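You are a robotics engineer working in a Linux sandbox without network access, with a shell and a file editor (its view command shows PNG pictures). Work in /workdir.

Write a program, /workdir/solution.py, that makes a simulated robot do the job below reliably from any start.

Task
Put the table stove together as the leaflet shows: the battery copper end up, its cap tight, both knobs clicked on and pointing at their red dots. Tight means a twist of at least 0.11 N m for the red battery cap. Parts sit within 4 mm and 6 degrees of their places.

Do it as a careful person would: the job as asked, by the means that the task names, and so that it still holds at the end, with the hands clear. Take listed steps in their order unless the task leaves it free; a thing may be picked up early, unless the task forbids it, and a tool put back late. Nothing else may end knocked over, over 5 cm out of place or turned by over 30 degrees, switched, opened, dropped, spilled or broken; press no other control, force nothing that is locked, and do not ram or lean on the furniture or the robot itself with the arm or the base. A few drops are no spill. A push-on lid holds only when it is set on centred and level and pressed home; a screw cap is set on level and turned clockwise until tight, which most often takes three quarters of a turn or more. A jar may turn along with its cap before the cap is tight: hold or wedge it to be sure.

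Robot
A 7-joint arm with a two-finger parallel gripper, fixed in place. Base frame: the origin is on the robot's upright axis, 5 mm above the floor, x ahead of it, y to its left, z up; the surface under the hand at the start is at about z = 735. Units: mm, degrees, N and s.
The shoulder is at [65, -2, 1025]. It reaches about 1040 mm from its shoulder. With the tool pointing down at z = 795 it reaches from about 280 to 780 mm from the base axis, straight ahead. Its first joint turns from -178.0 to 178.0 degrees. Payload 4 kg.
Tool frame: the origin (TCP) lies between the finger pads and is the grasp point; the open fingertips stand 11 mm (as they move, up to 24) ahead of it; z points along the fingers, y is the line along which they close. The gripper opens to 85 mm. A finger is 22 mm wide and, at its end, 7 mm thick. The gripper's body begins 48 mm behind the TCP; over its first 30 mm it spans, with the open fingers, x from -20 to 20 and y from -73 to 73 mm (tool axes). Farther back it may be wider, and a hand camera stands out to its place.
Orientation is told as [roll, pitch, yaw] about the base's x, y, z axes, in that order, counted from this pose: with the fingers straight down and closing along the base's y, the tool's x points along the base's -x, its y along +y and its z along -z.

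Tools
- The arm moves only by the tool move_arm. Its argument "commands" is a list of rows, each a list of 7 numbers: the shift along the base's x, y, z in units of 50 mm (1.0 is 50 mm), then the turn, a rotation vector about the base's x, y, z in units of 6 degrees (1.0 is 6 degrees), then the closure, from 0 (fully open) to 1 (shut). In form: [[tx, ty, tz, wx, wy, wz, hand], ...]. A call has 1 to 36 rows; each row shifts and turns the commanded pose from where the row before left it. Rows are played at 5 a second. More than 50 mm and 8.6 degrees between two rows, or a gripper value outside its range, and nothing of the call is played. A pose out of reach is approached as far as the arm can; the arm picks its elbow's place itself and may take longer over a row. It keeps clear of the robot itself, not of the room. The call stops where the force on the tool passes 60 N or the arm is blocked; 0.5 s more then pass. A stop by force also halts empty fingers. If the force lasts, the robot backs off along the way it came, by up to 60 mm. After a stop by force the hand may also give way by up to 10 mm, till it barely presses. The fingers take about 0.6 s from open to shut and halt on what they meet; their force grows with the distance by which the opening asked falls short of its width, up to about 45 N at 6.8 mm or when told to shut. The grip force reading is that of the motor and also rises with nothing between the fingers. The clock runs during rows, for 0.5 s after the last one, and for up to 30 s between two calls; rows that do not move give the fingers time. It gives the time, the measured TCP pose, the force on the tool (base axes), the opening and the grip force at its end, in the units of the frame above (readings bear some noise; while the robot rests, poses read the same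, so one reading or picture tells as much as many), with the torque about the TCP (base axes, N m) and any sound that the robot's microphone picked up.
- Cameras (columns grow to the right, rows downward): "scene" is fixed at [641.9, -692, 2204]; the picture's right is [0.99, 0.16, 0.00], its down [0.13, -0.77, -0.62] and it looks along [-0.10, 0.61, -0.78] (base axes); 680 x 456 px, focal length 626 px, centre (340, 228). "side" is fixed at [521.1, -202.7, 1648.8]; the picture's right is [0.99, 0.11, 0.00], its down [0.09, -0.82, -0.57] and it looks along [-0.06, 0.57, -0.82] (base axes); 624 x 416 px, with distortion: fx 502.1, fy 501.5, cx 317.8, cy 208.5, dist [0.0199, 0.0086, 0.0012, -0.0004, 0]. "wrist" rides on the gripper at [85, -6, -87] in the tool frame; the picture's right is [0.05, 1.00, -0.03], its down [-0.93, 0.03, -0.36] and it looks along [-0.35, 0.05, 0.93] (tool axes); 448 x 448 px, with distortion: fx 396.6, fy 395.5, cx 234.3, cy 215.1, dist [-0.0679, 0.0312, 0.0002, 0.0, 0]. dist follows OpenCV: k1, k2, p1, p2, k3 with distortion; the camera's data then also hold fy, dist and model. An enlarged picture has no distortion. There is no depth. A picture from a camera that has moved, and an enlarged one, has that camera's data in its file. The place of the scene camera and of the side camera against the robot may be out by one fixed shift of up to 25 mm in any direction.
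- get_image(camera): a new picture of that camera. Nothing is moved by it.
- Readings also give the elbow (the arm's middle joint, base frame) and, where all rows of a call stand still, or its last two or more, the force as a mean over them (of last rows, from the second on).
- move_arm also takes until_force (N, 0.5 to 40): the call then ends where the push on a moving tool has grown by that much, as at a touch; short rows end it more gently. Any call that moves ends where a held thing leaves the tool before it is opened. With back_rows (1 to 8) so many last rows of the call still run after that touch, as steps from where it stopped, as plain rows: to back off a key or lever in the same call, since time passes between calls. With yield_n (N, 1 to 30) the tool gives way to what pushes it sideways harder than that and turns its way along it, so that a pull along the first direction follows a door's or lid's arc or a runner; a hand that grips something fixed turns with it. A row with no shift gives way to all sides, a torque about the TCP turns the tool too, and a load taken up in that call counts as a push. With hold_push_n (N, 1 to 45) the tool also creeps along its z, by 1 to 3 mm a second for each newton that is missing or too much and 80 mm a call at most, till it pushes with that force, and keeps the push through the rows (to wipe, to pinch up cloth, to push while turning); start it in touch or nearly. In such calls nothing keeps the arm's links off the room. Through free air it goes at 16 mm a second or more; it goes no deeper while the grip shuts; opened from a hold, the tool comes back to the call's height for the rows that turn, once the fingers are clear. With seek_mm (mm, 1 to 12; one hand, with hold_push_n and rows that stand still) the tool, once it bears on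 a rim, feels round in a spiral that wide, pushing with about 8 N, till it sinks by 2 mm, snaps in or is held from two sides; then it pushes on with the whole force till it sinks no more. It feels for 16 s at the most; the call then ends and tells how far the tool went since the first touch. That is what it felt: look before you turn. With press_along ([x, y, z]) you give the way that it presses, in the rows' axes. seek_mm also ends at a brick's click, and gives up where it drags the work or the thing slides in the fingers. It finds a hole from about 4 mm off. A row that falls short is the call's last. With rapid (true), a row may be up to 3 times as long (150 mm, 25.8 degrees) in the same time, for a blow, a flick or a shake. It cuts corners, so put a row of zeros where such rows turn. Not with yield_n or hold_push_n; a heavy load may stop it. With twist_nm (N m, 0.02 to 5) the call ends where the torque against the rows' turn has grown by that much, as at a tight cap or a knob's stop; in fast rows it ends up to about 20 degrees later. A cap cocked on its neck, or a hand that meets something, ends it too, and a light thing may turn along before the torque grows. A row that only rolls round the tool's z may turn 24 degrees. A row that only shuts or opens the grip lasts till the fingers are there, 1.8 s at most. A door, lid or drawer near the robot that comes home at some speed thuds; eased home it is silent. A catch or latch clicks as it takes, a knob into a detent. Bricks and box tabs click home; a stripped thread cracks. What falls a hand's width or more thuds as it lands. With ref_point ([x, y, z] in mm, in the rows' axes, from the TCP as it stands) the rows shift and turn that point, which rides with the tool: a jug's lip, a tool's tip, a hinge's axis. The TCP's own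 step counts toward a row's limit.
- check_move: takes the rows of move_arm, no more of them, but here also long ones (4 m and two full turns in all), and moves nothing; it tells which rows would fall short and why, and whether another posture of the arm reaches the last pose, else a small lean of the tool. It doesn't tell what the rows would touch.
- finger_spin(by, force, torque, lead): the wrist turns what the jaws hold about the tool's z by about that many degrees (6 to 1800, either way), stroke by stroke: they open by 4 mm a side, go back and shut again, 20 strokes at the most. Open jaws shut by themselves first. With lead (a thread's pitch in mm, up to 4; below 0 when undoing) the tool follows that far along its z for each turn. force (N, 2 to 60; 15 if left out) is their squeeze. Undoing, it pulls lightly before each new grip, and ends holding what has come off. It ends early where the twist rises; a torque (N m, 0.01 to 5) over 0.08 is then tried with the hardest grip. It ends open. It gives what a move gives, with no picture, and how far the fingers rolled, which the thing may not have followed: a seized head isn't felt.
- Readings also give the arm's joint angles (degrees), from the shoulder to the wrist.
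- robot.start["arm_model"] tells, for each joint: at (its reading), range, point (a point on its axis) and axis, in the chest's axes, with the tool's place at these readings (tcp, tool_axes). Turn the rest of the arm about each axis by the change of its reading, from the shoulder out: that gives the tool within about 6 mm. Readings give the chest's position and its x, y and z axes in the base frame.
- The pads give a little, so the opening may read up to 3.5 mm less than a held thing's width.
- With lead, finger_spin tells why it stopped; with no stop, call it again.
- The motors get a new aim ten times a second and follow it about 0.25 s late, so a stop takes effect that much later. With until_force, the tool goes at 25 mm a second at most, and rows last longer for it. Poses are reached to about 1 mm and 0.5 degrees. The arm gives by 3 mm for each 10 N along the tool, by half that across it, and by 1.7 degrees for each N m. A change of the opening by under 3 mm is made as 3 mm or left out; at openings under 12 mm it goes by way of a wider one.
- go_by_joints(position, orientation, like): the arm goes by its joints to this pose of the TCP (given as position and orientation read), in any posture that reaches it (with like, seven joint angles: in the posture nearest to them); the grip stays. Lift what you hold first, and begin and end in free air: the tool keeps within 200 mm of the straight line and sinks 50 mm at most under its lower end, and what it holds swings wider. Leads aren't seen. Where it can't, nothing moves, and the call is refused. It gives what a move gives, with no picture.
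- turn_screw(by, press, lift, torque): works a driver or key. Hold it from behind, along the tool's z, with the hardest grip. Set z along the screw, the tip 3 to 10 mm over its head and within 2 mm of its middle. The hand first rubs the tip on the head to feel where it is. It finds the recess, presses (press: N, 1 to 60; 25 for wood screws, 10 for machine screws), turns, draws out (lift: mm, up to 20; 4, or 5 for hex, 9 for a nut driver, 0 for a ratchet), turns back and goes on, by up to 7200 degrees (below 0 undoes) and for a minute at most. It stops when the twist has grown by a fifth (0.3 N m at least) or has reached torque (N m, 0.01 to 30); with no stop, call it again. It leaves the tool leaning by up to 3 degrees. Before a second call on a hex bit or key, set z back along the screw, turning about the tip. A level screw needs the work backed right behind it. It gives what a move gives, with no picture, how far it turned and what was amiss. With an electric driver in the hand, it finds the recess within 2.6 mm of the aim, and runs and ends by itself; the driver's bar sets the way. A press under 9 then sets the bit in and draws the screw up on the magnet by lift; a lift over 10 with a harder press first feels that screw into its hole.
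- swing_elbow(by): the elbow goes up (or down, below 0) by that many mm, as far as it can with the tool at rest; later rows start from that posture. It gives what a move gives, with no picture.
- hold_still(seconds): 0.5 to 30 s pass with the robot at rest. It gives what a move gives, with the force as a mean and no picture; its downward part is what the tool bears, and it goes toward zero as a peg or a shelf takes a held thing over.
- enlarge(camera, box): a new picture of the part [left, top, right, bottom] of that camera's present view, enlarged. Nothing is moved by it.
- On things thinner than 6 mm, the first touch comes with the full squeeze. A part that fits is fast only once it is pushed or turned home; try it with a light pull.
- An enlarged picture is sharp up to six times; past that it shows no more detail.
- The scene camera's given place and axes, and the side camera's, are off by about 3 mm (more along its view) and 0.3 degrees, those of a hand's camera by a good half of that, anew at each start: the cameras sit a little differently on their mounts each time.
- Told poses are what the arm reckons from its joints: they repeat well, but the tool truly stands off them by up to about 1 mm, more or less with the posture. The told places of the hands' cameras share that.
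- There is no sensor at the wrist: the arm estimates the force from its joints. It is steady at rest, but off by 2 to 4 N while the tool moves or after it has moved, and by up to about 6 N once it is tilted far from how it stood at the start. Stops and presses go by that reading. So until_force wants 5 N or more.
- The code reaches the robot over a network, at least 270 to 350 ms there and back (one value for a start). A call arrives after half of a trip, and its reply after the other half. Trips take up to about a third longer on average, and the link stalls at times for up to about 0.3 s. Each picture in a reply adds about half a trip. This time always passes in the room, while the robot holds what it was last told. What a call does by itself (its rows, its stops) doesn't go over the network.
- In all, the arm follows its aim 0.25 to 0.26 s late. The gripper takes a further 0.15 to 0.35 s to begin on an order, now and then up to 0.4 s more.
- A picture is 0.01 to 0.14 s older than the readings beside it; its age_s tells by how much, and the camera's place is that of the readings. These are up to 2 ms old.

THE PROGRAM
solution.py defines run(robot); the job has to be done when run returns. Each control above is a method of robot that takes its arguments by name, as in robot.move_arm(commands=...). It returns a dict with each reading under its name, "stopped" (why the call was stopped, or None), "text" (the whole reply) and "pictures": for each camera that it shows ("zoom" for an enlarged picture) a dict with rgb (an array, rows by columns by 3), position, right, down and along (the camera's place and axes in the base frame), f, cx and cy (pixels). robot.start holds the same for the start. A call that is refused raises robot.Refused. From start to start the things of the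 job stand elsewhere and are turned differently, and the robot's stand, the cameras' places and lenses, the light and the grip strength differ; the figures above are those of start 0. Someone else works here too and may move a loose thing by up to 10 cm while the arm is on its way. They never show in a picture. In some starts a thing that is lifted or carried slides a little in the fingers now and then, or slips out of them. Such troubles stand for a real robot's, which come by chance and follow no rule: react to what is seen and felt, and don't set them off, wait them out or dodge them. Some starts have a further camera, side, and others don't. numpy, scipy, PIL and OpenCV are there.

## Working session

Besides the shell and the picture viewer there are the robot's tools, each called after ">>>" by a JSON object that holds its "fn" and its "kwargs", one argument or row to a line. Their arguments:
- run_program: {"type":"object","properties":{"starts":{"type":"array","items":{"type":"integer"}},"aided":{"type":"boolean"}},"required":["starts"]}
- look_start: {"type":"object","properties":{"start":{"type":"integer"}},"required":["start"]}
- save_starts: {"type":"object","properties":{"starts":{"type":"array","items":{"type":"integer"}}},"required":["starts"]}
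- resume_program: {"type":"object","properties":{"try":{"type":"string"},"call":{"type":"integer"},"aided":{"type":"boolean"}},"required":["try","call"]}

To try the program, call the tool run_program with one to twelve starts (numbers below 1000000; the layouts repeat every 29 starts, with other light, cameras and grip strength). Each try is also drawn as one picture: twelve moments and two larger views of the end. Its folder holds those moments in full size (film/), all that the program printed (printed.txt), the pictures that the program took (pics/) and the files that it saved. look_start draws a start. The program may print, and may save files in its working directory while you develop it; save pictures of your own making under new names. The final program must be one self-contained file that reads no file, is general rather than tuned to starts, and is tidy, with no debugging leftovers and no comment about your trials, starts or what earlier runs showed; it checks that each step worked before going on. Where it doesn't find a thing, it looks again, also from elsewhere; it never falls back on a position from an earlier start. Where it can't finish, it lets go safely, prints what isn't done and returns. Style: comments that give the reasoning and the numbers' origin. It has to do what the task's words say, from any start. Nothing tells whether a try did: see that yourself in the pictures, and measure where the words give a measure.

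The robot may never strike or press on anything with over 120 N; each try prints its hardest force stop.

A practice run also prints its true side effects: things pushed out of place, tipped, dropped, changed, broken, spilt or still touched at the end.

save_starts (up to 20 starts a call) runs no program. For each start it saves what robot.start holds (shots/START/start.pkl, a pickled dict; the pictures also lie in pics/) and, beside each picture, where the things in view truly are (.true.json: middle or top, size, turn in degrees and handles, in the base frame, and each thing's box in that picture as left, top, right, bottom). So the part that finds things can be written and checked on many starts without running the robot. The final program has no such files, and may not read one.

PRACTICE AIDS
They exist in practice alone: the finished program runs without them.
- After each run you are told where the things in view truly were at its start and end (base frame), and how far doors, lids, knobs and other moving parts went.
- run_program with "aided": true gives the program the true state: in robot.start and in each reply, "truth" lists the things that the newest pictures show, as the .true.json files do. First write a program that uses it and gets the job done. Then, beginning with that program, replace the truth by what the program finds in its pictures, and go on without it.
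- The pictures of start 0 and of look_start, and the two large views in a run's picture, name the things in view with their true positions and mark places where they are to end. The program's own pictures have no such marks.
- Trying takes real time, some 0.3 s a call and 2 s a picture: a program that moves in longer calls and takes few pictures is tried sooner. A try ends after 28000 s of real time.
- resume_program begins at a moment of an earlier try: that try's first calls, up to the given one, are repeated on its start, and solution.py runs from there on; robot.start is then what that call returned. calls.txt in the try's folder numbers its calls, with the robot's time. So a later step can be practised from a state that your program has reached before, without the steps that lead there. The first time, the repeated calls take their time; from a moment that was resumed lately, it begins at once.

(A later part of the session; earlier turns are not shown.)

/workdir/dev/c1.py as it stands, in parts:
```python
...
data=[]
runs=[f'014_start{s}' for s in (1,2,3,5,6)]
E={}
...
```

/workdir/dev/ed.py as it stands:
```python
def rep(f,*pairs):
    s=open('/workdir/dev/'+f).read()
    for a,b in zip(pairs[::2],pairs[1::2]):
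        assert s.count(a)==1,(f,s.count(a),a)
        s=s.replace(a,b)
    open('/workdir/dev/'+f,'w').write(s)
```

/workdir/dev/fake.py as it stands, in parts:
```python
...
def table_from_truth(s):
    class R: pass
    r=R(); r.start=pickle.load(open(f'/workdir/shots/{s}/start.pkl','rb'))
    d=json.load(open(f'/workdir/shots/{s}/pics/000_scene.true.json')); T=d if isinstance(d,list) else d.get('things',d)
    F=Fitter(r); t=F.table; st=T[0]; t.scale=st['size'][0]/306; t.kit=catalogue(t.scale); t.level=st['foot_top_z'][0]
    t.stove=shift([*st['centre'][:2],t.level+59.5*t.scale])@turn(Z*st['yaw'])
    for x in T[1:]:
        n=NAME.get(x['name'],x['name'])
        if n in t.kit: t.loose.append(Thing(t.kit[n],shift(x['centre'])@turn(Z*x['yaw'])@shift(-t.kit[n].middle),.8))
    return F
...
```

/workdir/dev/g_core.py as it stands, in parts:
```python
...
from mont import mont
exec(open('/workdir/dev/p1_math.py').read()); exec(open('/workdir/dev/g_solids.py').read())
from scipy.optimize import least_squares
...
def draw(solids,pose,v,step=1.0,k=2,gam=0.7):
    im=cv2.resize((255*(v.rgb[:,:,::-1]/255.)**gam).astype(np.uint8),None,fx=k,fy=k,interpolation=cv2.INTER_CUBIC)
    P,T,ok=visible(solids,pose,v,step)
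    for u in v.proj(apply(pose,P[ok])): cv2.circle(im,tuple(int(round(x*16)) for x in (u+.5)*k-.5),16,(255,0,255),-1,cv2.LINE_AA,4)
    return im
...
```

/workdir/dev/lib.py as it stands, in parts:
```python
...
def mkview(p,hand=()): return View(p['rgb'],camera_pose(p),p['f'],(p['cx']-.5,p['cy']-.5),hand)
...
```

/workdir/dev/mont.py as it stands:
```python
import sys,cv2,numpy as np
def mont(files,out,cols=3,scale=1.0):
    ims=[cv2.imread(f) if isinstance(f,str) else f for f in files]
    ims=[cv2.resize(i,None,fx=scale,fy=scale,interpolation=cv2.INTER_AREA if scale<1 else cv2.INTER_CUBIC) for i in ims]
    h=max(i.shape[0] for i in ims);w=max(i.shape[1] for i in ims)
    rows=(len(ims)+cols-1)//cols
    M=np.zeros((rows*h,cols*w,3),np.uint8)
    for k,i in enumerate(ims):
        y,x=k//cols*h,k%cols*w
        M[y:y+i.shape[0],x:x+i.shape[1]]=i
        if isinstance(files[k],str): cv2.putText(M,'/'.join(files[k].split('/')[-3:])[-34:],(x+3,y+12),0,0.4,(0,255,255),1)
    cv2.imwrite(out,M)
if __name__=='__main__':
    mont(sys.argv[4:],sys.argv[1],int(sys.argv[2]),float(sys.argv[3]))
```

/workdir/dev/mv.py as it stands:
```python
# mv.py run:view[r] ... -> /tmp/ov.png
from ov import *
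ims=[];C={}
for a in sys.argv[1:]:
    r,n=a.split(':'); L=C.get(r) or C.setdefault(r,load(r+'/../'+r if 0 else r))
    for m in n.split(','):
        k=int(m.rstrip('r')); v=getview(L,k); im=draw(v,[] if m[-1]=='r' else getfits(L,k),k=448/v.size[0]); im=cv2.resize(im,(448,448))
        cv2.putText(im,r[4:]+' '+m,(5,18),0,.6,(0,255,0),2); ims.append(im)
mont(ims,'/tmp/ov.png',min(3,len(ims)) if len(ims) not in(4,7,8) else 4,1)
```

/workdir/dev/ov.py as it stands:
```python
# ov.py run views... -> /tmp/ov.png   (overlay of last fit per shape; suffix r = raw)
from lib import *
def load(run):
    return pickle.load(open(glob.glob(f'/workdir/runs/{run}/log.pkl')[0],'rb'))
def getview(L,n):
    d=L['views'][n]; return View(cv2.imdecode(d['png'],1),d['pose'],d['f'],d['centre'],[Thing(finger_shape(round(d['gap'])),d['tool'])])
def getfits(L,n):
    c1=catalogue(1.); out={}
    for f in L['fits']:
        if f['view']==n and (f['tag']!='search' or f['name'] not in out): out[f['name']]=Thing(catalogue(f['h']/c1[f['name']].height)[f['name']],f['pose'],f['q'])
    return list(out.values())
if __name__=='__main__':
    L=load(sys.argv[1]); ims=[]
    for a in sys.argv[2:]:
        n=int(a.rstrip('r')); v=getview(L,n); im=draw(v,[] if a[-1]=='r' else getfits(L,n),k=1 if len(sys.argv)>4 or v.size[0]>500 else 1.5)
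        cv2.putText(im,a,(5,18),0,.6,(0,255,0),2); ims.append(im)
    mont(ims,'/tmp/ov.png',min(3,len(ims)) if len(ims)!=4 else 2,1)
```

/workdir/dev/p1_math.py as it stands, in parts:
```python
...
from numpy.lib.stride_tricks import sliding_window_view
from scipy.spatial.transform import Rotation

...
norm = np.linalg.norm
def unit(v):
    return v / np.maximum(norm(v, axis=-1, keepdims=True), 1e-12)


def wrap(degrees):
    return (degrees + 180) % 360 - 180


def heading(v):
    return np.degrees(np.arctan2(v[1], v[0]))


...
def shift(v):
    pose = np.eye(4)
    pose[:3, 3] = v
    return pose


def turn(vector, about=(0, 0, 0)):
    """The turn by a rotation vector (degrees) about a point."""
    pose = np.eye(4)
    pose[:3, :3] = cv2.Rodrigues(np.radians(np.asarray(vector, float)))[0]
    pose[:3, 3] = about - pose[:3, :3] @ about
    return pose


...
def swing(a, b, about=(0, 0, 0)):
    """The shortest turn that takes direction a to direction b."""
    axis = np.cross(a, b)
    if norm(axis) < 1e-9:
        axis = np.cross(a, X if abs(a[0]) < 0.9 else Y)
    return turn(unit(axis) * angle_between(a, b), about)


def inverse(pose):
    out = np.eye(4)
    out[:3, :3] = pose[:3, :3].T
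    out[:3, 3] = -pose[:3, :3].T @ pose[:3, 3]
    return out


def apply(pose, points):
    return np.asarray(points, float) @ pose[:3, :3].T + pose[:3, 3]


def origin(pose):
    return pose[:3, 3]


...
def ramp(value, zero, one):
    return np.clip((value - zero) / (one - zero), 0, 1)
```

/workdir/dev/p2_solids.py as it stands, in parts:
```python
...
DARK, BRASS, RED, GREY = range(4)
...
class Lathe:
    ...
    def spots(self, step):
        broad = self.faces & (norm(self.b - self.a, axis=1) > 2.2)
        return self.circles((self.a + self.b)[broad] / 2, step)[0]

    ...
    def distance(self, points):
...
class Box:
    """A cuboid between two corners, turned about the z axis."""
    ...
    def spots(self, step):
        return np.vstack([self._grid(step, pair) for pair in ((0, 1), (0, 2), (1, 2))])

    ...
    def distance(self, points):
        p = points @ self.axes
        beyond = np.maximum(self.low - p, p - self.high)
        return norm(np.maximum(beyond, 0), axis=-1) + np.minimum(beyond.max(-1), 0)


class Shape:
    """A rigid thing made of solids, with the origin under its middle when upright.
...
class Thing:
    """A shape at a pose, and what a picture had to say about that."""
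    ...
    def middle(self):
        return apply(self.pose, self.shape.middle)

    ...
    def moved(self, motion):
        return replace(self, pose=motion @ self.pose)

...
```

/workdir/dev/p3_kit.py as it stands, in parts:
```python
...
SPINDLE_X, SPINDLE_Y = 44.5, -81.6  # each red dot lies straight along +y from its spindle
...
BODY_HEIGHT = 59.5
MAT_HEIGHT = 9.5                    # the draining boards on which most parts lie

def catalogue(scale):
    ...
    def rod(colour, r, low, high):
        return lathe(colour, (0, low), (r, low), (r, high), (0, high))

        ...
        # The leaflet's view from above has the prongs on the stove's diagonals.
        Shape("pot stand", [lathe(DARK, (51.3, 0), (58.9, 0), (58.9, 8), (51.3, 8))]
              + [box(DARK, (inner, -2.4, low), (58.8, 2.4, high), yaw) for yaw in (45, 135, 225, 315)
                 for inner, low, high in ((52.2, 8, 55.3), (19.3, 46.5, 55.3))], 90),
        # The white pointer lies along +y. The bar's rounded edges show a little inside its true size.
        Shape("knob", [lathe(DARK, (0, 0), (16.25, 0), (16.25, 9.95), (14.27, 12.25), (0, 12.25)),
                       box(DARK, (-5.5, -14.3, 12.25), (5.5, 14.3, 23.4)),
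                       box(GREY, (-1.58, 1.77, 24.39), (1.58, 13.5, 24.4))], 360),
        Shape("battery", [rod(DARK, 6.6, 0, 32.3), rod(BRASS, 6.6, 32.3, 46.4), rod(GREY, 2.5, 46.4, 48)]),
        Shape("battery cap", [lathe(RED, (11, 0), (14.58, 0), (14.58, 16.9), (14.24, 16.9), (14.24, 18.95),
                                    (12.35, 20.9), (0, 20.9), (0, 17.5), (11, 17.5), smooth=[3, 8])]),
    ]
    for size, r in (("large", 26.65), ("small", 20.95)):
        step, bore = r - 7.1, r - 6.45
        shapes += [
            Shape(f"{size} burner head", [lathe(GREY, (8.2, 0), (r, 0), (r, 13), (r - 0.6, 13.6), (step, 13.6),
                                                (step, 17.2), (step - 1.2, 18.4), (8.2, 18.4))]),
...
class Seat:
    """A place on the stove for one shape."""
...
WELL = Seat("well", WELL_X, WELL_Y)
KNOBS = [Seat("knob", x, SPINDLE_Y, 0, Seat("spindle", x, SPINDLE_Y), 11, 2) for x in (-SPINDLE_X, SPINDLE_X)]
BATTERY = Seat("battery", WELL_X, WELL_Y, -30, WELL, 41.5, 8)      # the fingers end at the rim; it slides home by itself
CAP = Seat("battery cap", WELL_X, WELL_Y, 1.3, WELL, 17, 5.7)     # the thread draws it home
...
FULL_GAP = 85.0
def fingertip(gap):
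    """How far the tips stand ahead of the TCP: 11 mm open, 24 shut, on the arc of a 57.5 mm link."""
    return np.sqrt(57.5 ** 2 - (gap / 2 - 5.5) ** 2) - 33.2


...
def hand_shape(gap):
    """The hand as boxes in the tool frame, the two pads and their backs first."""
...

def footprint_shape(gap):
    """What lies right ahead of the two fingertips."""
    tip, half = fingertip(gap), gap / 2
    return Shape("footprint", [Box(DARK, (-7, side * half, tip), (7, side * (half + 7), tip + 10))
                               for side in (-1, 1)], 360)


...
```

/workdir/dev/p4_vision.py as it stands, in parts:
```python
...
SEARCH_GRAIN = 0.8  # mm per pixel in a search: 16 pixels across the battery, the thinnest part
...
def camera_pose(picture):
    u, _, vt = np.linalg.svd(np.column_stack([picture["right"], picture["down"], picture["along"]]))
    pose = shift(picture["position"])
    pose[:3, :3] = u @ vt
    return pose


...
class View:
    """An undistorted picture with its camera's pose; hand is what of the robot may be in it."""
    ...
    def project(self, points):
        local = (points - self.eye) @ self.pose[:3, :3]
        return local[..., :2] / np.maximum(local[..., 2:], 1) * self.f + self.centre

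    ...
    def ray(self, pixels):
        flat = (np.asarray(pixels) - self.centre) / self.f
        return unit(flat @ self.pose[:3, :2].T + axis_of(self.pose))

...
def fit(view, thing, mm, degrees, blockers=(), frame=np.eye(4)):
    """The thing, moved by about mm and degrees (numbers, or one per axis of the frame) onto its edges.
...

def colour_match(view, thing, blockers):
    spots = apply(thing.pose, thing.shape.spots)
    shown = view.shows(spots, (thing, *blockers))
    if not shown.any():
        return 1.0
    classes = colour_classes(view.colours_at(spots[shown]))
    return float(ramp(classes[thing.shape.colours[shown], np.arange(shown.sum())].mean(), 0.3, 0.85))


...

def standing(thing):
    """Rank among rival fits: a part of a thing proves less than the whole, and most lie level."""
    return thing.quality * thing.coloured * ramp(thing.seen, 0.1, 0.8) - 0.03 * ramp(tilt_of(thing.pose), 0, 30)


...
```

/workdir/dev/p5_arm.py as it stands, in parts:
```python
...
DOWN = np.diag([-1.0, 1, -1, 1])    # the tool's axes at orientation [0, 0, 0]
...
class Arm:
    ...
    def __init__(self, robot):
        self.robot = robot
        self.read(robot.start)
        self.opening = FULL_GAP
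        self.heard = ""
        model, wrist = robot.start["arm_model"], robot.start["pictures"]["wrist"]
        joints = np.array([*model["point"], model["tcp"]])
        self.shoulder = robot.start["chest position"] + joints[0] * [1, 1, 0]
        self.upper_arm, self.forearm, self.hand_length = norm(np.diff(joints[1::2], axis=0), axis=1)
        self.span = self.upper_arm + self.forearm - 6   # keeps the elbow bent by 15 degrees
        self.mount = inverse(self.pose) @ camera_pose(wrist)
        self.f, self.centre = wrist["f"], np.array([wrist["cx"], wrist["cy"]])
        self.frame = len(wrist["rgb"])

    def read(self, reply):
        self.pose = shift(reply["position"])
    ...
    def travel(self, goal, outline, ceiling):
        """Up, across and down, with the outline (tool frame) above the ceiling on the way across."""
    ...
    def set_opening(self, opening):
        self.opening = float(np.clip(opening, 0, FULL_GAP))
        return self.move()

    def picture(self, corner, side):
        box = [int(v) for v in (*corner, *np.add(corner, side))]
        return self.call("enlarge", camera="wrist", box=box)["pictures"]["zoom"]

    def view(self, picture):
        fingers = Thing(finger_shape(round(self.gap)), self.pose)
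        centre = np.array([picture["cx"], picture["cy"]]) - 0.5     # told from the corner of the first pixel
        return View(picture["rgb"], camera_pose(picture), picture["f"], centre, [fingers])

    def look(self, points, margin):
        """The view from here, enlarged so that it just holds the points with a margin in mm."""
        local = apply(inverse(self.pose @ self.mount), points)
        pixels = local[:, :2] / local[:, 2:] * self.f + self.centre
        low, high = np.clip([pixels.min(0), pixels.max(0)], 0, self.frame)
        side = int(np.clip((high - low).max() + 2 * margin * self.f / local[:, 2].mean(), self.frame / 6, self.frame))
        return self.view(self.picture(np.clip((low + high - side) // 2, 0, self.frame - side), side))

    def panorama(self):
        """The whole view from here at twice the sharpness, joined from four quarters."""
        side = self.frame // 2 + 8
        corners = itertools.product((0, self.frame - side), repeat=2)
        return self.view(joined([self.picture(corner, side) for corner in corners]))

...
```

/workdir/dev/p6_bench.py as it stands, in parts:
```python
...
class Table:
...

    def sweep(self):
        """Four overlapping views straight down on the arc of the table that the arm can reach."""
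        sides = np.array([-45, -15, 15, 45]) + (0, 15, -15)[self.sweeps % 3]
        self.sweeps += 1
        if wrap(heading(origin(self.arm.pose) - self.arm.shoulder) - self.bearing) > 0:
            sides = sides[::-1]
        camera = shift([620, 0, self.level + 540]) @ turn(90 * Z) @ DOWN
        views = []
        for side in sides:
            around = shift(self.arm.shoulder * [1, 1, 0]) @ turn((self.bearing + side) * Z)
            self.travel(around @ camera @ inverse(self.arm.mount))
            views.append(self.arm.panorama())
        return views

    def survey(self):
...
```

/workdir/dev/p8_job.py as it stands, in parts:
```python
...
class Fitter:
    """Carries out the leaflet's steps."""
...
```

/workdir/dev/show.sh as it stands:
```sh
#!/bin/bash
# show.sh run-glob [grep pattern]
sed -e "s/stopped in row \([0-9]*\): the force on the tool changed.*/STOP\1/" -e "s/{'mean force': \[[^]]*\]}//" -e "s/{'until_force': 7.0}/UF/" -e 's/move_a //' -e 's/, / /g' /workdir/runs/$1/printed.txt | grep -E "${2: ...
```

View /tmp/ov.png

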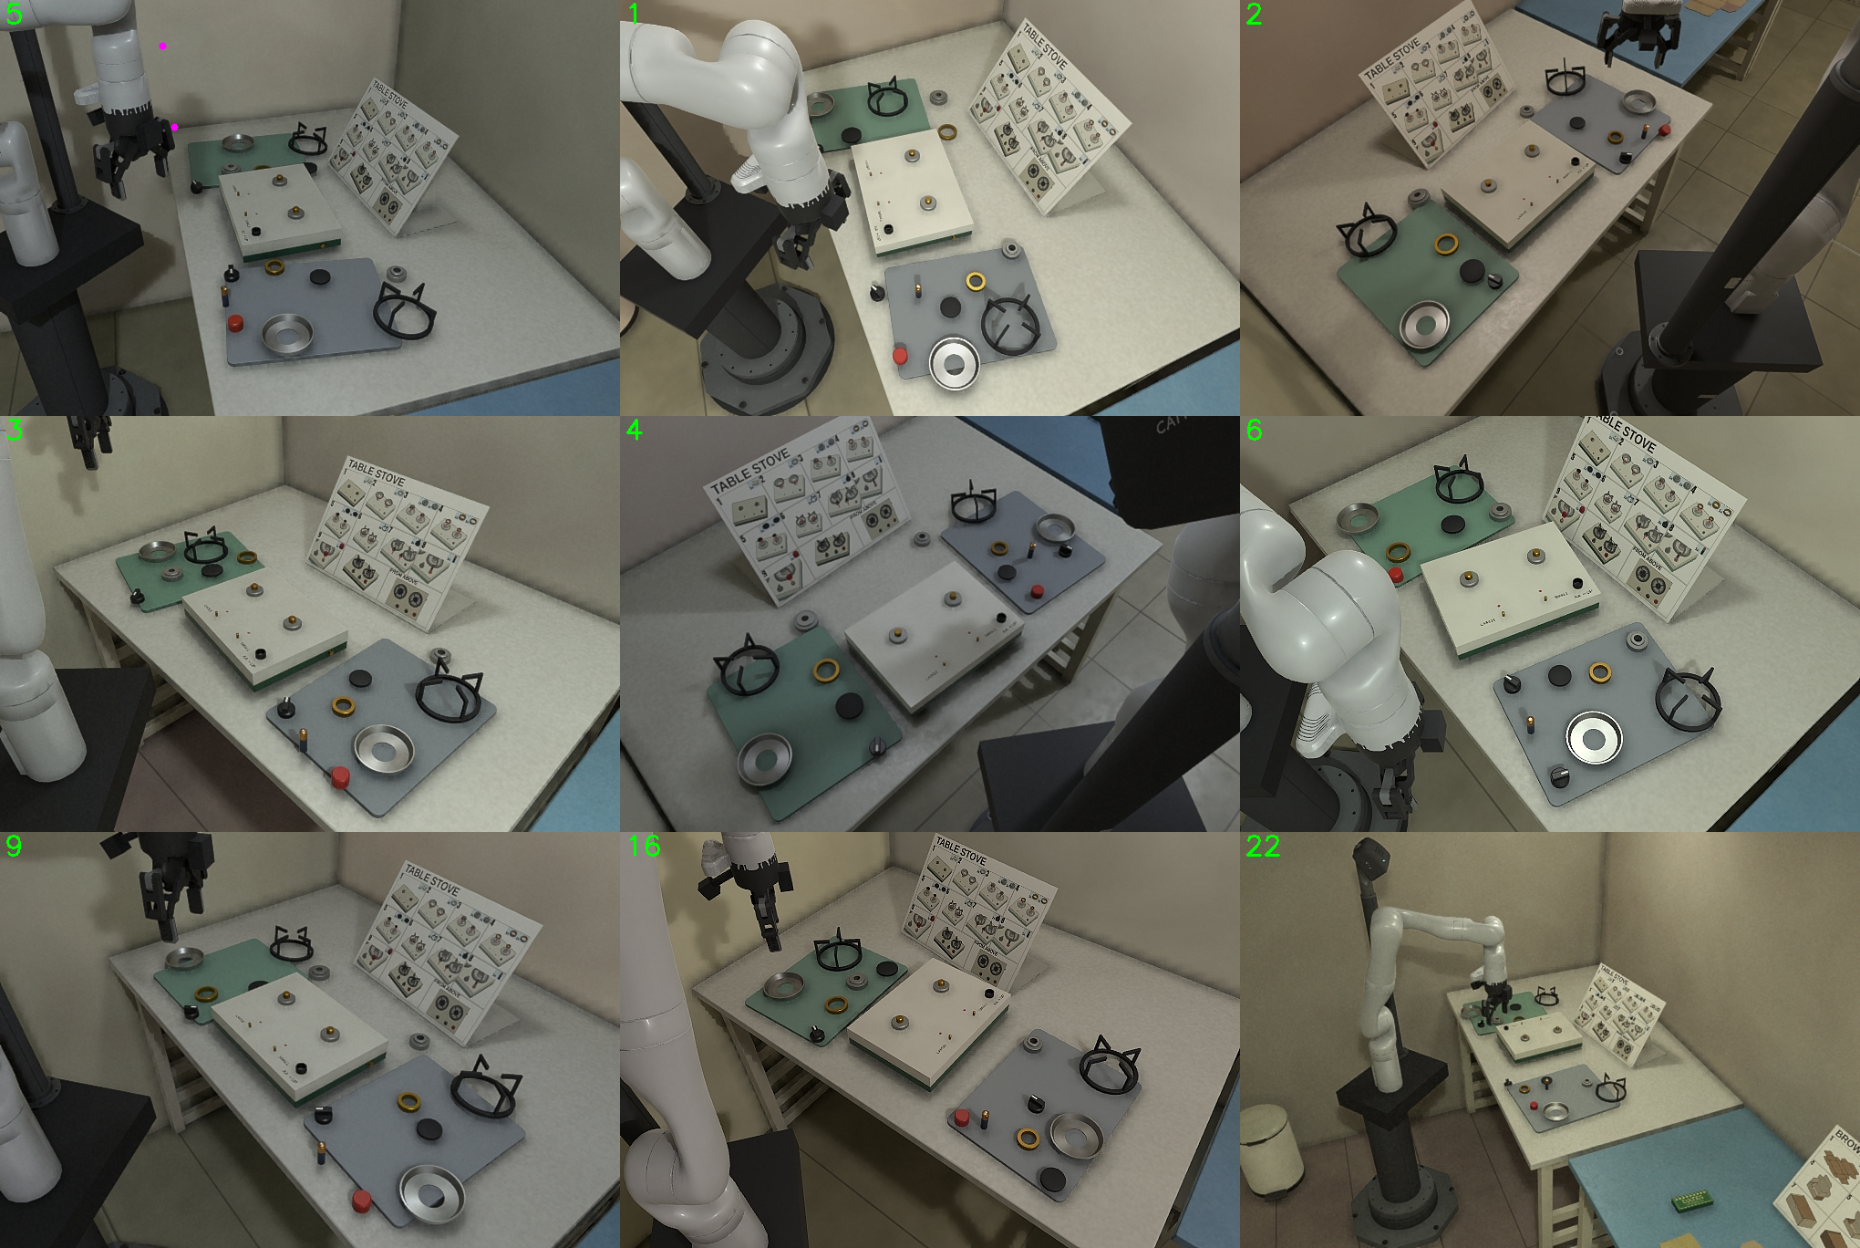

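```bash
cd /workdir/dev && export OMP_NUM_THREADS=1 OPENBLAS_NUM_THREADS=1; cat > lf.py <<'E'
from ov import *
def leaflet(L):
    for d in L['views']:
        for x in d['truth']:
            if 'leaflet' in x['name']: return x
def board(x,lean=22):
    w,d,h=x['size']; sl=h/np.cos(np.radians(lean))
    return Thing(Shape('leaf',[Box(GREY,(-w/2,0,0),(w/2,3,sl))],360),shift([*x['centre'][:2],x['foot_top_z'][0]])@turn(x['yaw']*Z)@shift(-d/2*Y)@turn(-lean*X))
def poses(L):
    for n,c,a,p0,p1,gap in L['calls']:
        if c=='move_arm':
            p=p0
            for r in a['commands']:
                p=shift(np.array(r[:3])*50)@turn(np.array(r[3:6])*6,origin(p))@p
                yield n,p,gap
def clearance(L):
    x=leaflet(L)
    if not x: return None
    b=board(x); P=apply(b.pose,b.shape.solids[0].spots(8)); out={}
    for n,p,g in poses(L):
        if norm(P-origin(p),axis=1).min()<220: out[n]=min(out.get(n,99),Thing(hand_shape(round(g)),p).distance(P,99.).min())
    return sorted((round(float(d)),n) for n,d in out.items())[:4]
if __name__=='__main__':
  ims=[]
  for r in sys.argv[1:]:
    L=load(r); x=leaflet(L); print(r,x,clearance(L))
    s=int(r.split('start')[1])%29
    v=mkview(pickle.load(open(f'/workdir/shots/{s}/start.pkl','rb'))['pictures']['scene']); ims.append(draw(v,[board(x)],k=.9))
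  mont(ims[:6],'/tmp/ov.png',3,1)
E
python3 lf.py 014_start{2,3,6}
python3 - <<'E'
import sys; sys.path.insert(0,'/workdir/dev')
from ov import *
for s in (1,2,3,4,5,6):
    L=load(f'014_start{s}'); T0=L['truth0']; seen=set()
    for d in L['views']:
        for x in d['truth']:
            c=[norm(np.subtract(x['centre'],y['centre'])) for y in T0 if y['name']==x['name']]
            if c and min(c)>6 and x['foot_top_z'][0]<T0[0]['foot_top_z'][0]+20:
                k=(x['name'],round(min(c)/5))
                if k not in seen: seen.add(k); print(s,d['call'],x['name'],round(min(c)),x['tilt'])
E
```

```text
014_start2 {'name': 'table stove leaflet', 'centre': [604.0, 723.0, 860.0], 'size': [395.0, 181.0, 249.0], 'yaw': -32.0, 'tilt': 0, 'foot_top_z': [735.0, 985.0]} [(37, 85), (37, 86), (45, 67), (45, 87)]
014_start3 {'name': 'table stove leaflet', 'centre': [676.0, 533.0, 860.0], 'size': [404.0, 185.0, 255.0], 'yaw': -50.0, 'tilt': 0, 'foot_top_z': [732.0, 987.0]} [(29, 174), (30, 175), (31, 184), (33, 185)]
014_start6 {'name': 'table stove leaflet', 'centre': [858.0, 434.0, 871.0], 'size': [415.0, 191.0, 262.0], 'yaw': -50.0, 'tilt': 0, 'foot_top_z': [739.0, 1002.0]} [(46, 66), (47, 67), (52, 68), (56, 83)]
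3 277 iron pot stand 56 0
3 336 stove knob 260 0
4 71 drip bowl 10 0
5 157 large burner lid 175 0
```

View /tmp/ov.png

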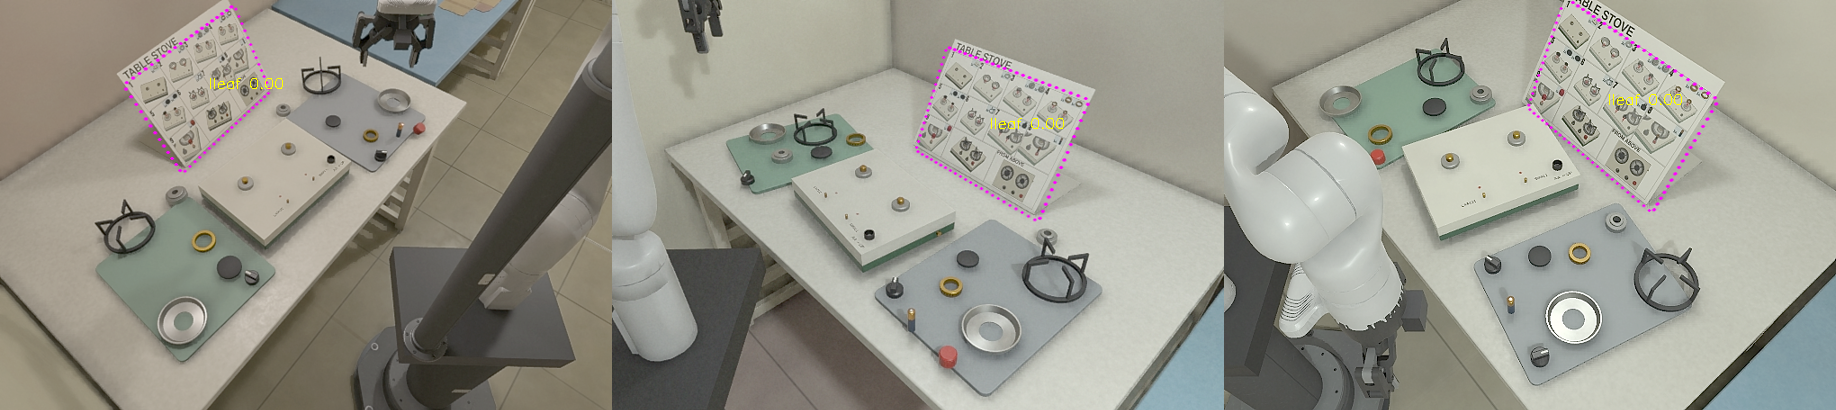

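```bash
cd /workdir/dev && python3 - <<'E'
from fake import *
ims=[]
for s in range(29):
    st=pickle.load(open(f'/workdir/shots/{s}/start.pkl','rb')); v=mkview(st['pictures']['scene']); t=table_from_truth(s).table
    u=turn(-44*Z)[:3,0]; w=turn(-44*Z)[:3,1]
    p=min(t.loose,key=lambda p:p.middle@u-p.shape.radius); c=np.r_[p.middle[:2],t.level]
    a,b=np.meshgrid(np.arange(-300,80,1.6),np.arange(150,-150,-1.6)); P=c+a[...,None]*u+b[...,None]*w
    im=cv2.remap((255*(v.rgb[:,:,::-1]/255.)**.7).astype(np.uint8),v.project(P).astype(np.float32),None,cv2.INTER_CUBIC)
    for k in (0,50,100,150): cv2.circle(im,(187,94),int((p.shape.radius+k)/1.6),(255,0,255),1)
    cv2.putText(im,f'{s} {p.shape.name.split()[-1]} {wrap(heading(p.middle-t.arm.shoulder)-t.bearing):.0f} b{t.bearing:.0f}',(3,14),0,.5,(0,255,0),1); ims.append(im)
mont(ims,'/tmp/ov.png',6,1)
E
```

```text
(no output)
```

View /tmp/ov.png

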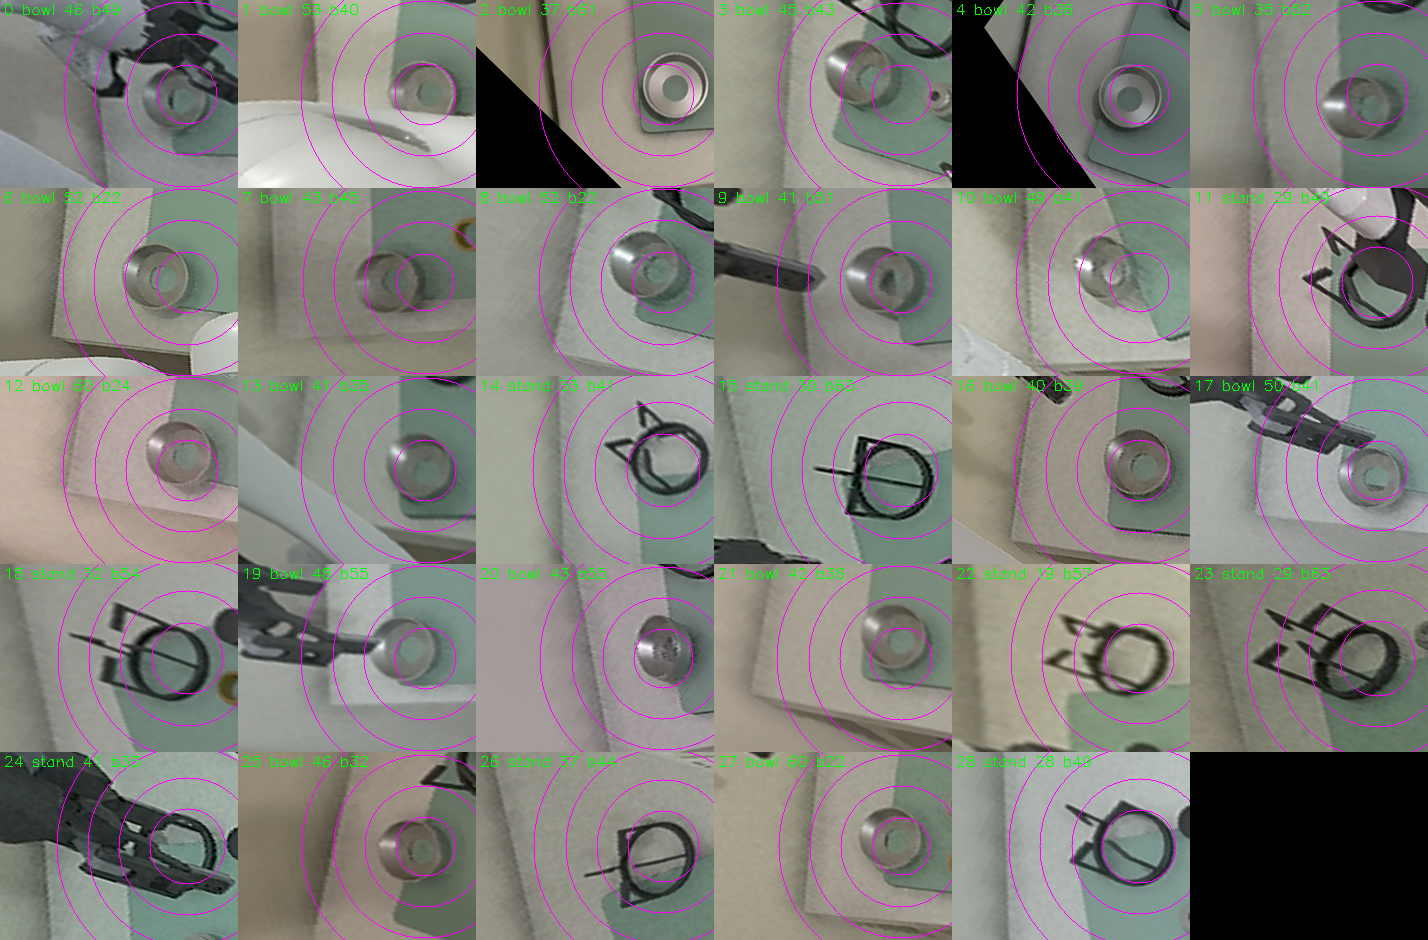

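```bash
cd /workdir/dev && python3 - <<'E'
from fake import *
for s in range(29):
    t=table_from_truth(s).table; sh=t.arm.shoulder
    u=turn(-44*Z)[:3,0]
    wall=-min((p.middle-sh)@u-p.shape.radius for p in t.loose)+100
    az=[wrap(heading(p.middle-sh)-t.bearing) for p in t.loose]
    lat=lambda side,r: -r*turn((t.bearing+side)*Z)[:3,0]@u
    print(s,'wall %.0f'%wall,'room@42/600 %.0f @25/520 %.0f'%(wall-lat(42,600),wall-lat(25,520)),'az %.0f %.0f'%(min(az),max(az)),'stove %.0f r%.0f'%(wrap(heading(origin(t.stove)-sh)-t.bearing),norm((origin(t.stove)-sh)[:2])),'start az %.0f r %.0f z %.0f'%(wrap(heading(origin(t.arm.pose)-sh)-t.bearing),norm((origin(t.arm.pose)-sh)[:2]),t.arm.pose[2,3]),'maxd %.0f'%max(norm((p.middle-origin(t.stove))[:2]) for p in t.loose))
print(hasattr(cv2,'SIFT_create'),cv2.__version__)
E
```

```text
0 wall 655 room@42/600 229 @25/520 409 az -39 46 stove 4 r554 start az 24 r 438 z 1000 maxd 449
1 wall 558 room@42/600 209 @25/520 393 az -37 53 stove 7 r537 start az -31 r 408 z 1058 maxd 436
2 wall 687 room@42/600 186 @25/520 355 az -48 37 stove 1 r572 start az -20 r 412 z 1104 maxd 459
3 wall 595 room@42/600 220 @25/520 403 az -50 45 stove 3 r458 start az 45 r 443 z 1085 maxd 449
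4 wall 481 room@42/600 160 @25/520 344 az -46 42 stove 2 r428 start az -54 r 423 z 1015 maxd 442
5 wall 587 room@42/600 139 @25/520 317 az -44 35 stove -3 r565 start az -49 r 400 z 1065 maxd 446
6 wall 402 room@42/600 220 @25/520 396 az -33 52 stove 7 r600 start az -47 r 488 z 1043 maxd 439
7 wall 518 room@42/600 121 @25/520 303 az -41 43 stove -0 r628 start az -41 r 401 z 1111 maxd 443
8 wall 386 room@42/600 205 @25/520 381 az -42 52 stove 1 r470 start az 7 r 406 z 1094 maxd 454
9 wall 632 room@42/600 194 @25/520 373 az -43 41 stove 0 r548 start az -5 r 332 z 1123 maxd 441
10 wall 543 room@42/600 180 @25/520 364 az -42 49 stove -1 r604 start az -15 r 405 z 1033 maxd 498
11 wall 567 room@42/600 141 @25/520 321 az -45 39 stove -1 r560 start az -28 r 397 z 1085 maxd 401
12 wall 475 room@42/600 271 @25/520 449 az -38 60 stove 11 r515 start az 18 r 413 z 1041 maxd 437
13 wall 386 room@42/600 81 @25/520 264 az -48 41 stove -6 r532 start az 20 r 338 z 1119 maxd 437
14 wall 548 room@42/600 188 @25/520 371 az -42 47 stove 2 r527 start az -37 r 484 z 1005 maxd 460
15 wall 692 room@42/600 178 @25/520 344 az -48 49 stove 6 r483 start az 25 r 412 z 1037 maxd 470
16 wall 502 room@42/600 157 @25/520 340 az -43 40 stove 3 r604 start az 31 r 452 z 1067 maxd 455
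17 wall 556 room@42/600 192 @25/520 375 az -44 50 stove 7 r466 start az 23 r 431 z 1067 maxd 417
18 wall 628 room@42/600 171 @25/520 348 az -44 49 stove 3 r548 start az 21 r 355 z 1106 maxd 474
19 wall 685 room@42/600 219 @25/520 395 az -47 48 stove 2 r489 start az 31 r 466 z 1024 maxd 465
20 wall 683 room@42/600 215 @25/520 390 az -42 43 stove 3 r547 start az 47 r 385 z 1111 maxd 463
21 wall 471 room@42/600 152 @25/520 336 az -45 42 stove 4 r538 start az 43 r 360 z 1116 maxd 465
22 wall 580 room@42/600 101 @25/520 275 az -44 36 stove -1 r621 start az -33 r 428 z 1070 maxd 459
23 wall 743 room@42/600 232 @25/520 398 az -44 42 stove 1 r553 start az 29 r 373 z 1084 maxd 422
24 wall 475 room@42/600 187 @25/520 369 az -41 56 stove 7 r489 start az 3 r 494 z 1050 maxd 451
25 wall 519 room@42/600 240 @25/520 423 az -44 46 stove 4 r499 start az -41 r 380 z 1094 maxd 475
26 wall 619 room@42/600 231 @25/520 413 az -34 51 stove 8 r585 start az -22 r 462 z 1034 maxd 443
27 wall 462 room@42/600 272 @25/520 449 az -37 60 stove 9 r541 start az 47 r 435 z 1091 maxd 463
28 wall 591 room@42/600 171 @25/520 351 az -35 41 stove -0 r620 start az 17 r 432 z 1070 maxd 434
True 4.12.0
```

```bash
cd /workdir/dev && python3 - <<'E'
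from lib import *
R={}
for s in range(29):
    d=json.load(open(f'/workdir/shots/{s}/pics/000_scene.true.json')); T=d if isinstance(d,list) else d.get('things',d)
    sc=T[0]['size'][0]/306
    for x in T[1:]:
        if x['tilt']==0: R.setdefault(x['name'],[]).append((*np.array(x['size'])/sc,(x['foot_top_z'][0]-T[0]['foot_top_z'][0])/sc))
for k,v in R.items(): v=np.array(v); print(k,len(v),v[:,:3].mean(0),'mat',v[v[:,3]>5,3].mean().round(1), (v[:,3]<5).sum())
E
for s in 2 3 5 6; do ./show.sh 014_start$s " pick " 150 | sed -E 's/.* pick (.*) q.* d\[ *[^ ]+ +[^ ]+ +([^] ]+) *\].*/\1 \2/' | awk '{printf "%s %s|", $(NF-1), $NF}'; echo; done; python3 mv.py 014_start5:100,102,103
```

```text
drip bowl 54 [99.4 99.4 14.4] mat 9.8 0
large burner head 23 [53.64 53.64 18.34] mat 9.9 9
large flame ring 29 [53.65 53.65 11.43] mat 9.8 1
large burner lid 29 [55.46 55.46 13.79] mat 9.8 1
iron pot stand 41 [118.62 118.62  55.46] mat 9.7 0
small flame ring 29 [42.09 42.09 11.43] mat 9.8 0
small burner lid 28 [44.05 44.05 13.78] mat 9.8 0
battery 29 [13.41 13.41 48.02] mat 9.7 3
stove knob 52 [32.49 32.49 24.29] mat 9.7 4
red battery cap 26 [29.63 29.63 21.1 ] mat 9.8 1
green draining board 12 [264.13 321.68   9.86] mat nan 12
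small burner head 25 [42.09 42.09 18.37] mat 9.7 11
grey draining board 10 [267.35 329.43   9.78] mat nan 10
table stove leaflet 1 [402.53 184.37 253.87] mat nan 1
-14.4 30.3]))|bowl -0.3|48.2 30.3]))|bowl -0.4|-4.5 25.4]))|head 0.2|-0.4 25.7]))|head -0.2|0. 23.2]))|ring -0.1|0. 25.1]))|ring 0.|-0. 26.]))|lid -0.2|-0. 26.]))|lid -0.|-0. 28.]))|lid -0.1|-36. 61.3]))|stand 0.4|36.1 60.8]))|stand -0.1|-0. 38.8]))|knob 0.1|-0. 38.8]))|knob -0.1|0. 61.4]))|battery 0.2|4.9 31.1]))|cap 1.3|
-27.3 30.3]))|bowl 1.1|-47.2 30.3]))|bowl 1.5|-47.2 30.3]))|bowl 1.1|-0. 23.3]))|head 1.3|-0.1 25.8]))|head 0.9|-0.1 25.8]))|head 1.1|0. 23.3]))|ring 1.7|0. 25.1]))|ring 1.5|0. 26.1]))|lid 1.1|-0. 27.9]))|lid 1.5|34.6 59.1]))|stand 1.8|-34.6 59.1]))|stand 1.8|-34.6 59.1]))|stand 1.6|-0.7 38.3]))|knob 1.|0. 38.3]))|knob 1.6|-0. 38.3]))|knob 2.|-0. 60.3]))|battery 2.2|2.5 60.3]))|battery 3.1|
0. 30.3]))|bowl 0.5|54.2 30.3]))|bowl 0.7|0. 23.2]))|head 0.7|-2.9 27.1]))|head -1.1|-0. 23.2]))|ring 1.4|-0. 25.1]))|ring 1.3|-0.2 26.1]))|lid 0.4|0. 26.]))|lid 1.3|-0. 28.]))|lid 1.5|-36.7 61.3]))|stand 1.1|37.2 61.8]))|stand 1.8|7.6 37.8]))|knob 0.9|7.5 37.8]))|knob -0.|0. 39.]))|knob 2.|-0. 61.9]))|battery 2.1|-4.3 61.9]))|battery -1.6|
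-28.2 30.3]))|bowl 0.2|-28.2 30.3]))|bowl 0.4|-0.1 23.6]))|head -0.6|0. 26.8]))|head -0.6|-0. 23.2]))|ring 0.3|-0. 25.1]))|ring 0.2|-0. 26.]))|lid -0.5|0. 28.]))|lid -0.3|-36.2 61.2]))|stand -0.4|-38.3 61.8]))|stand 0.1|0. 39.1]))|knob -0.|-0. 39.1]))|knob 0.|-0.5 62.1]))|battery 0.5|-0.5 31.3]))|cap 0.3|<stdin>:8: RuntimeWarning: Mean of empty slice.
numpy/_core/_methods.py:144: RuntimeWarning: invalid value encountered in scalar divide
  ret = ret.dtype.type(ret / rcount)
```

View /tmp/ov.png

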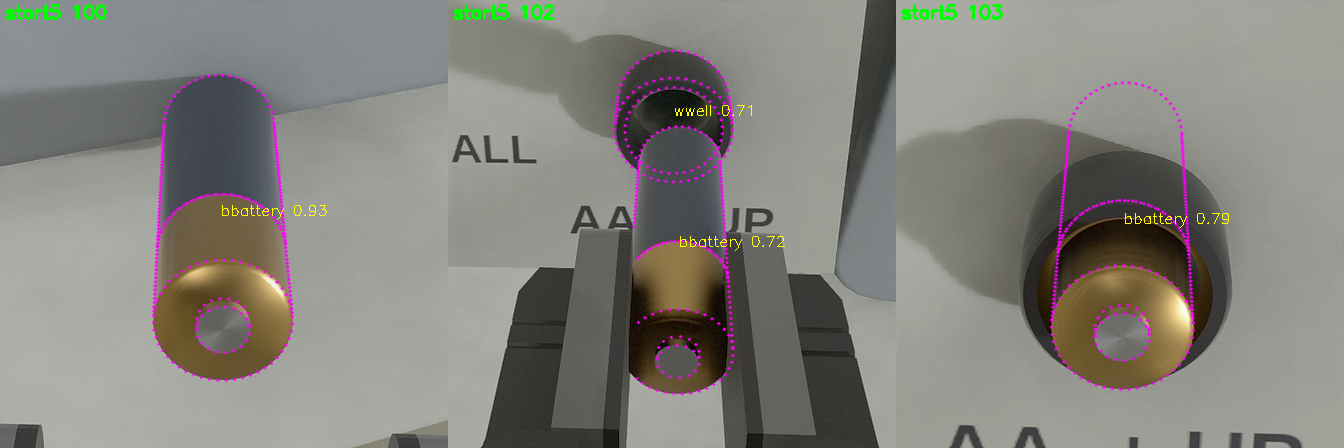

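```bash
cd /workdir/dev && cp -r /workdir/dev /tmp/dev_v1 && python3 - <<'E'
from ed import rep
rep('p1_math.py','from scipy.spatial.transform import Rotation','from scipy.spatial import ConvexHull\nfrom scipy.spatial.transform import Rotation')
rep('p3_kit.py',
'MAT_HEIGHT = 9.5  ','MAT_HEIGHT = 9.7  ',
'rod(DARK, 6.6, 0, 32.3), rod(BRASS, 6.6, 32.3, 46.4)','rod(DARK, 6.66, 0, 32.3), rod(BRASS, 6.66, 32.3, 46.4)',
'SPINDLE_Y, 0, Seat("spindle", x, SPINDLE_Y), 11, 2)','SPINDLE_Y, 1, Seat("spindle", x, SPINDLE_Y), 10, 2)',
'WELL_Y, -30, WELL, 41.5, 8) ','WELL_Y, -29, WELL, 40.5, 7) ',
'''def footprint_shape(gap):''','''def pad_shape(gap):
    """The two pads as they look, each a rubber skin on a metal plate."""
    tip, half = fingertip(gap), gap / 2
    return Shape("pads", [Box(DARK, (-10.5, side * (half + inner), tip - 37.7), (11.1, side * (half + outer), tip - short))
                          for side in (-1, 1) for inner, outer, short in ((-0.2, 1.4, 2), (1.4, 6.5, 3.8))], 360)


def footprint_shape(gap):''')
rep('p4_vision.py',
'''def colour_match(view''','''def refind(view, thing, mm, degrees, blockers=()):
    """Like fit, but a poor match is also tried from 6 mm to every side."""
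    best = fit(view, thing, mm, degrees, blockers)
    if best.quality > 0.55:
        return best
    starts = [thing.moved(shift(turn(side * Z)[:3, 0] * 6)) for side in range(0, 360, 60)]
    return max([best, *(fit(view, start, mm, degrees, blockers) for start in starts)],
               key=lambda found: found.quality * ramp(found.seen, 0, 0.4))


def colour_match(view''',
'''def standing(thing):''','''def printed_points(first, second):
    """Points in space where two views show the same detail of a print."""
    sift = cv2.SIFT_create(2000)
    (keys, looks), (other_keys, other_looks) = (sift.detectAndCompute(view.rgb, None) for view in (first, second))
    pairs = cv2.BFMatcher(cv2.NORM_L2, crossCheck=True).match(looks, other_looks)
    a = first.ray([keys[pair.queryIdx].pt for pair in pairs])
    b = second.ray([other_keys[pair.trainIdx].pt for pair in pairs])
    across, base = np.cross(a, b), second.eye - first.eye
    length = (np.cross(base, b) * across).sum(1) / np.maximum((across ** 2).sum(1), 1e-12)
    meeting = (abs(unit(across) @ base) < 2) & (length > 200) & (length < 1200)
    return (first.eye + a * length[:, None])[meeting]


def standing(thing):''')
rep('p5_arm.py',
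'''        self.frame = len(wrist["rgb"])
''','''        self.frame = len(wrist["rgb"])
        self.camera_error = np.zeros(3)     # told place less true place, in the tool's axes
''',
'''        return View(picture["rgb"], camera_pose(picture), picture["f"], centre, [fingers])
''','''        pose = shift(-self.pose[:3, :3] @ self.camera_error) @ camera_pose(picture)
        return View(picture["rgb"], pose, picture["f"], centre, [fingers])

    def calibrate(self):
        """The camera sits up to some 6 mm off its told place. Where it sees the pads tells by how much."""
        self.set_opening(45)
        pads = Thing(pad_shape(self.gap), self.pose)
        view = self.look(pads.outline, 6)
        view.hand = []
        starts = [pads.moved(shift(self.pose[:3, :3] @ offset)) for offset in itertools.product((-3, 3), repeat=3)]
        seen = max((fit(view, start, 4, 0.2) for start in starts), key=lambda found: found.quality)
        if seen.quality > 0.5:
            self.camera_error += (seen.middle - pads.middle) @ self.pose[:3, :3]
''')
E
cat > e4.py <<'E'
def experiment(robot):
    F = Fitter(robot); arm, t = F.arm, F.table
    for side in (-7, 7):
        t.travel(t.station(side, 0, 480, 900)); arm.panorama()
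    arm.calibrate(); print('calib', arm.camera_error)
    t.sweep()
E
python3 - <<'E'
from ed import rep
rep('p6_bench.py',
'''    def sweep(self):
        """Four overlapping views straight down on the arc of the table that the arm can reach."""
        sides = np.array([-45, -15, 15, 45]) + (0, 15, -15)[self.sweeps % 3]
        self.sweeps += 1
        if wrap(heading(origin(self.arm.pose) - self.arm.shoulder) - self.bearing) > 0:
            sides = sides[::-1]
        camera = shift([620, 0, self.level + 540]) @ turn(90 * Z) @ DOWN
        views = []
        for side in sides:
            around = shift(self.arm.shoulder * [1, 1, 0]) @ turn((self.bearing + side) * Z)
            self.travel(around @ camera @ inverse(self.arm.mount))
            views.append(self.arm.panorama())
        return views
''','''    def station(self, eye_side, aim_side, eye_reach, aim_reach):
        """A tool pose high over the table. Places are told by their angle from the bearing and their reach."""
        def place(side, reach):
            return self.arm.shoulder * [1, 1, 0] + turn((self.bearing + side) * Z)[:3, 0] * reach + self.level * Z

        eye = place(eye_side, eye_reach) + min(2 * self.arm.f * SEARCH_GRAIN, 620) * Z
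        camera = shift(eye) @ swing(-Z, place(aim_side, aim_reach) - eye) @ turn((self.bearing + aim_side + 90) * Z) @ DOWN
        return camera @ inverse(self.arm.mount)

    def sweep(self):
        """Overlapping views of the arc that the arm can reach. The hand keeps to the middle, away from any wall."""
        sides = np.linspace(-42, 42, 4 + self.sweeps % 2)
        self.sweeps += 1
        if wrap(heading(origin(self.arm.pose) - self.arm.shoulder) - self.bearing) > 0:
            sides = sides[::-1]
        self.arm.opening, views = FULL_GAP, []
        for side in sides:
            self.travel(self.station(0.7 * side, side, 560, 590))
            views.append(self.arm.panorama())
        return views
''')
E
./build.sh e4.py
```

```text
1515 ../solution.py
```

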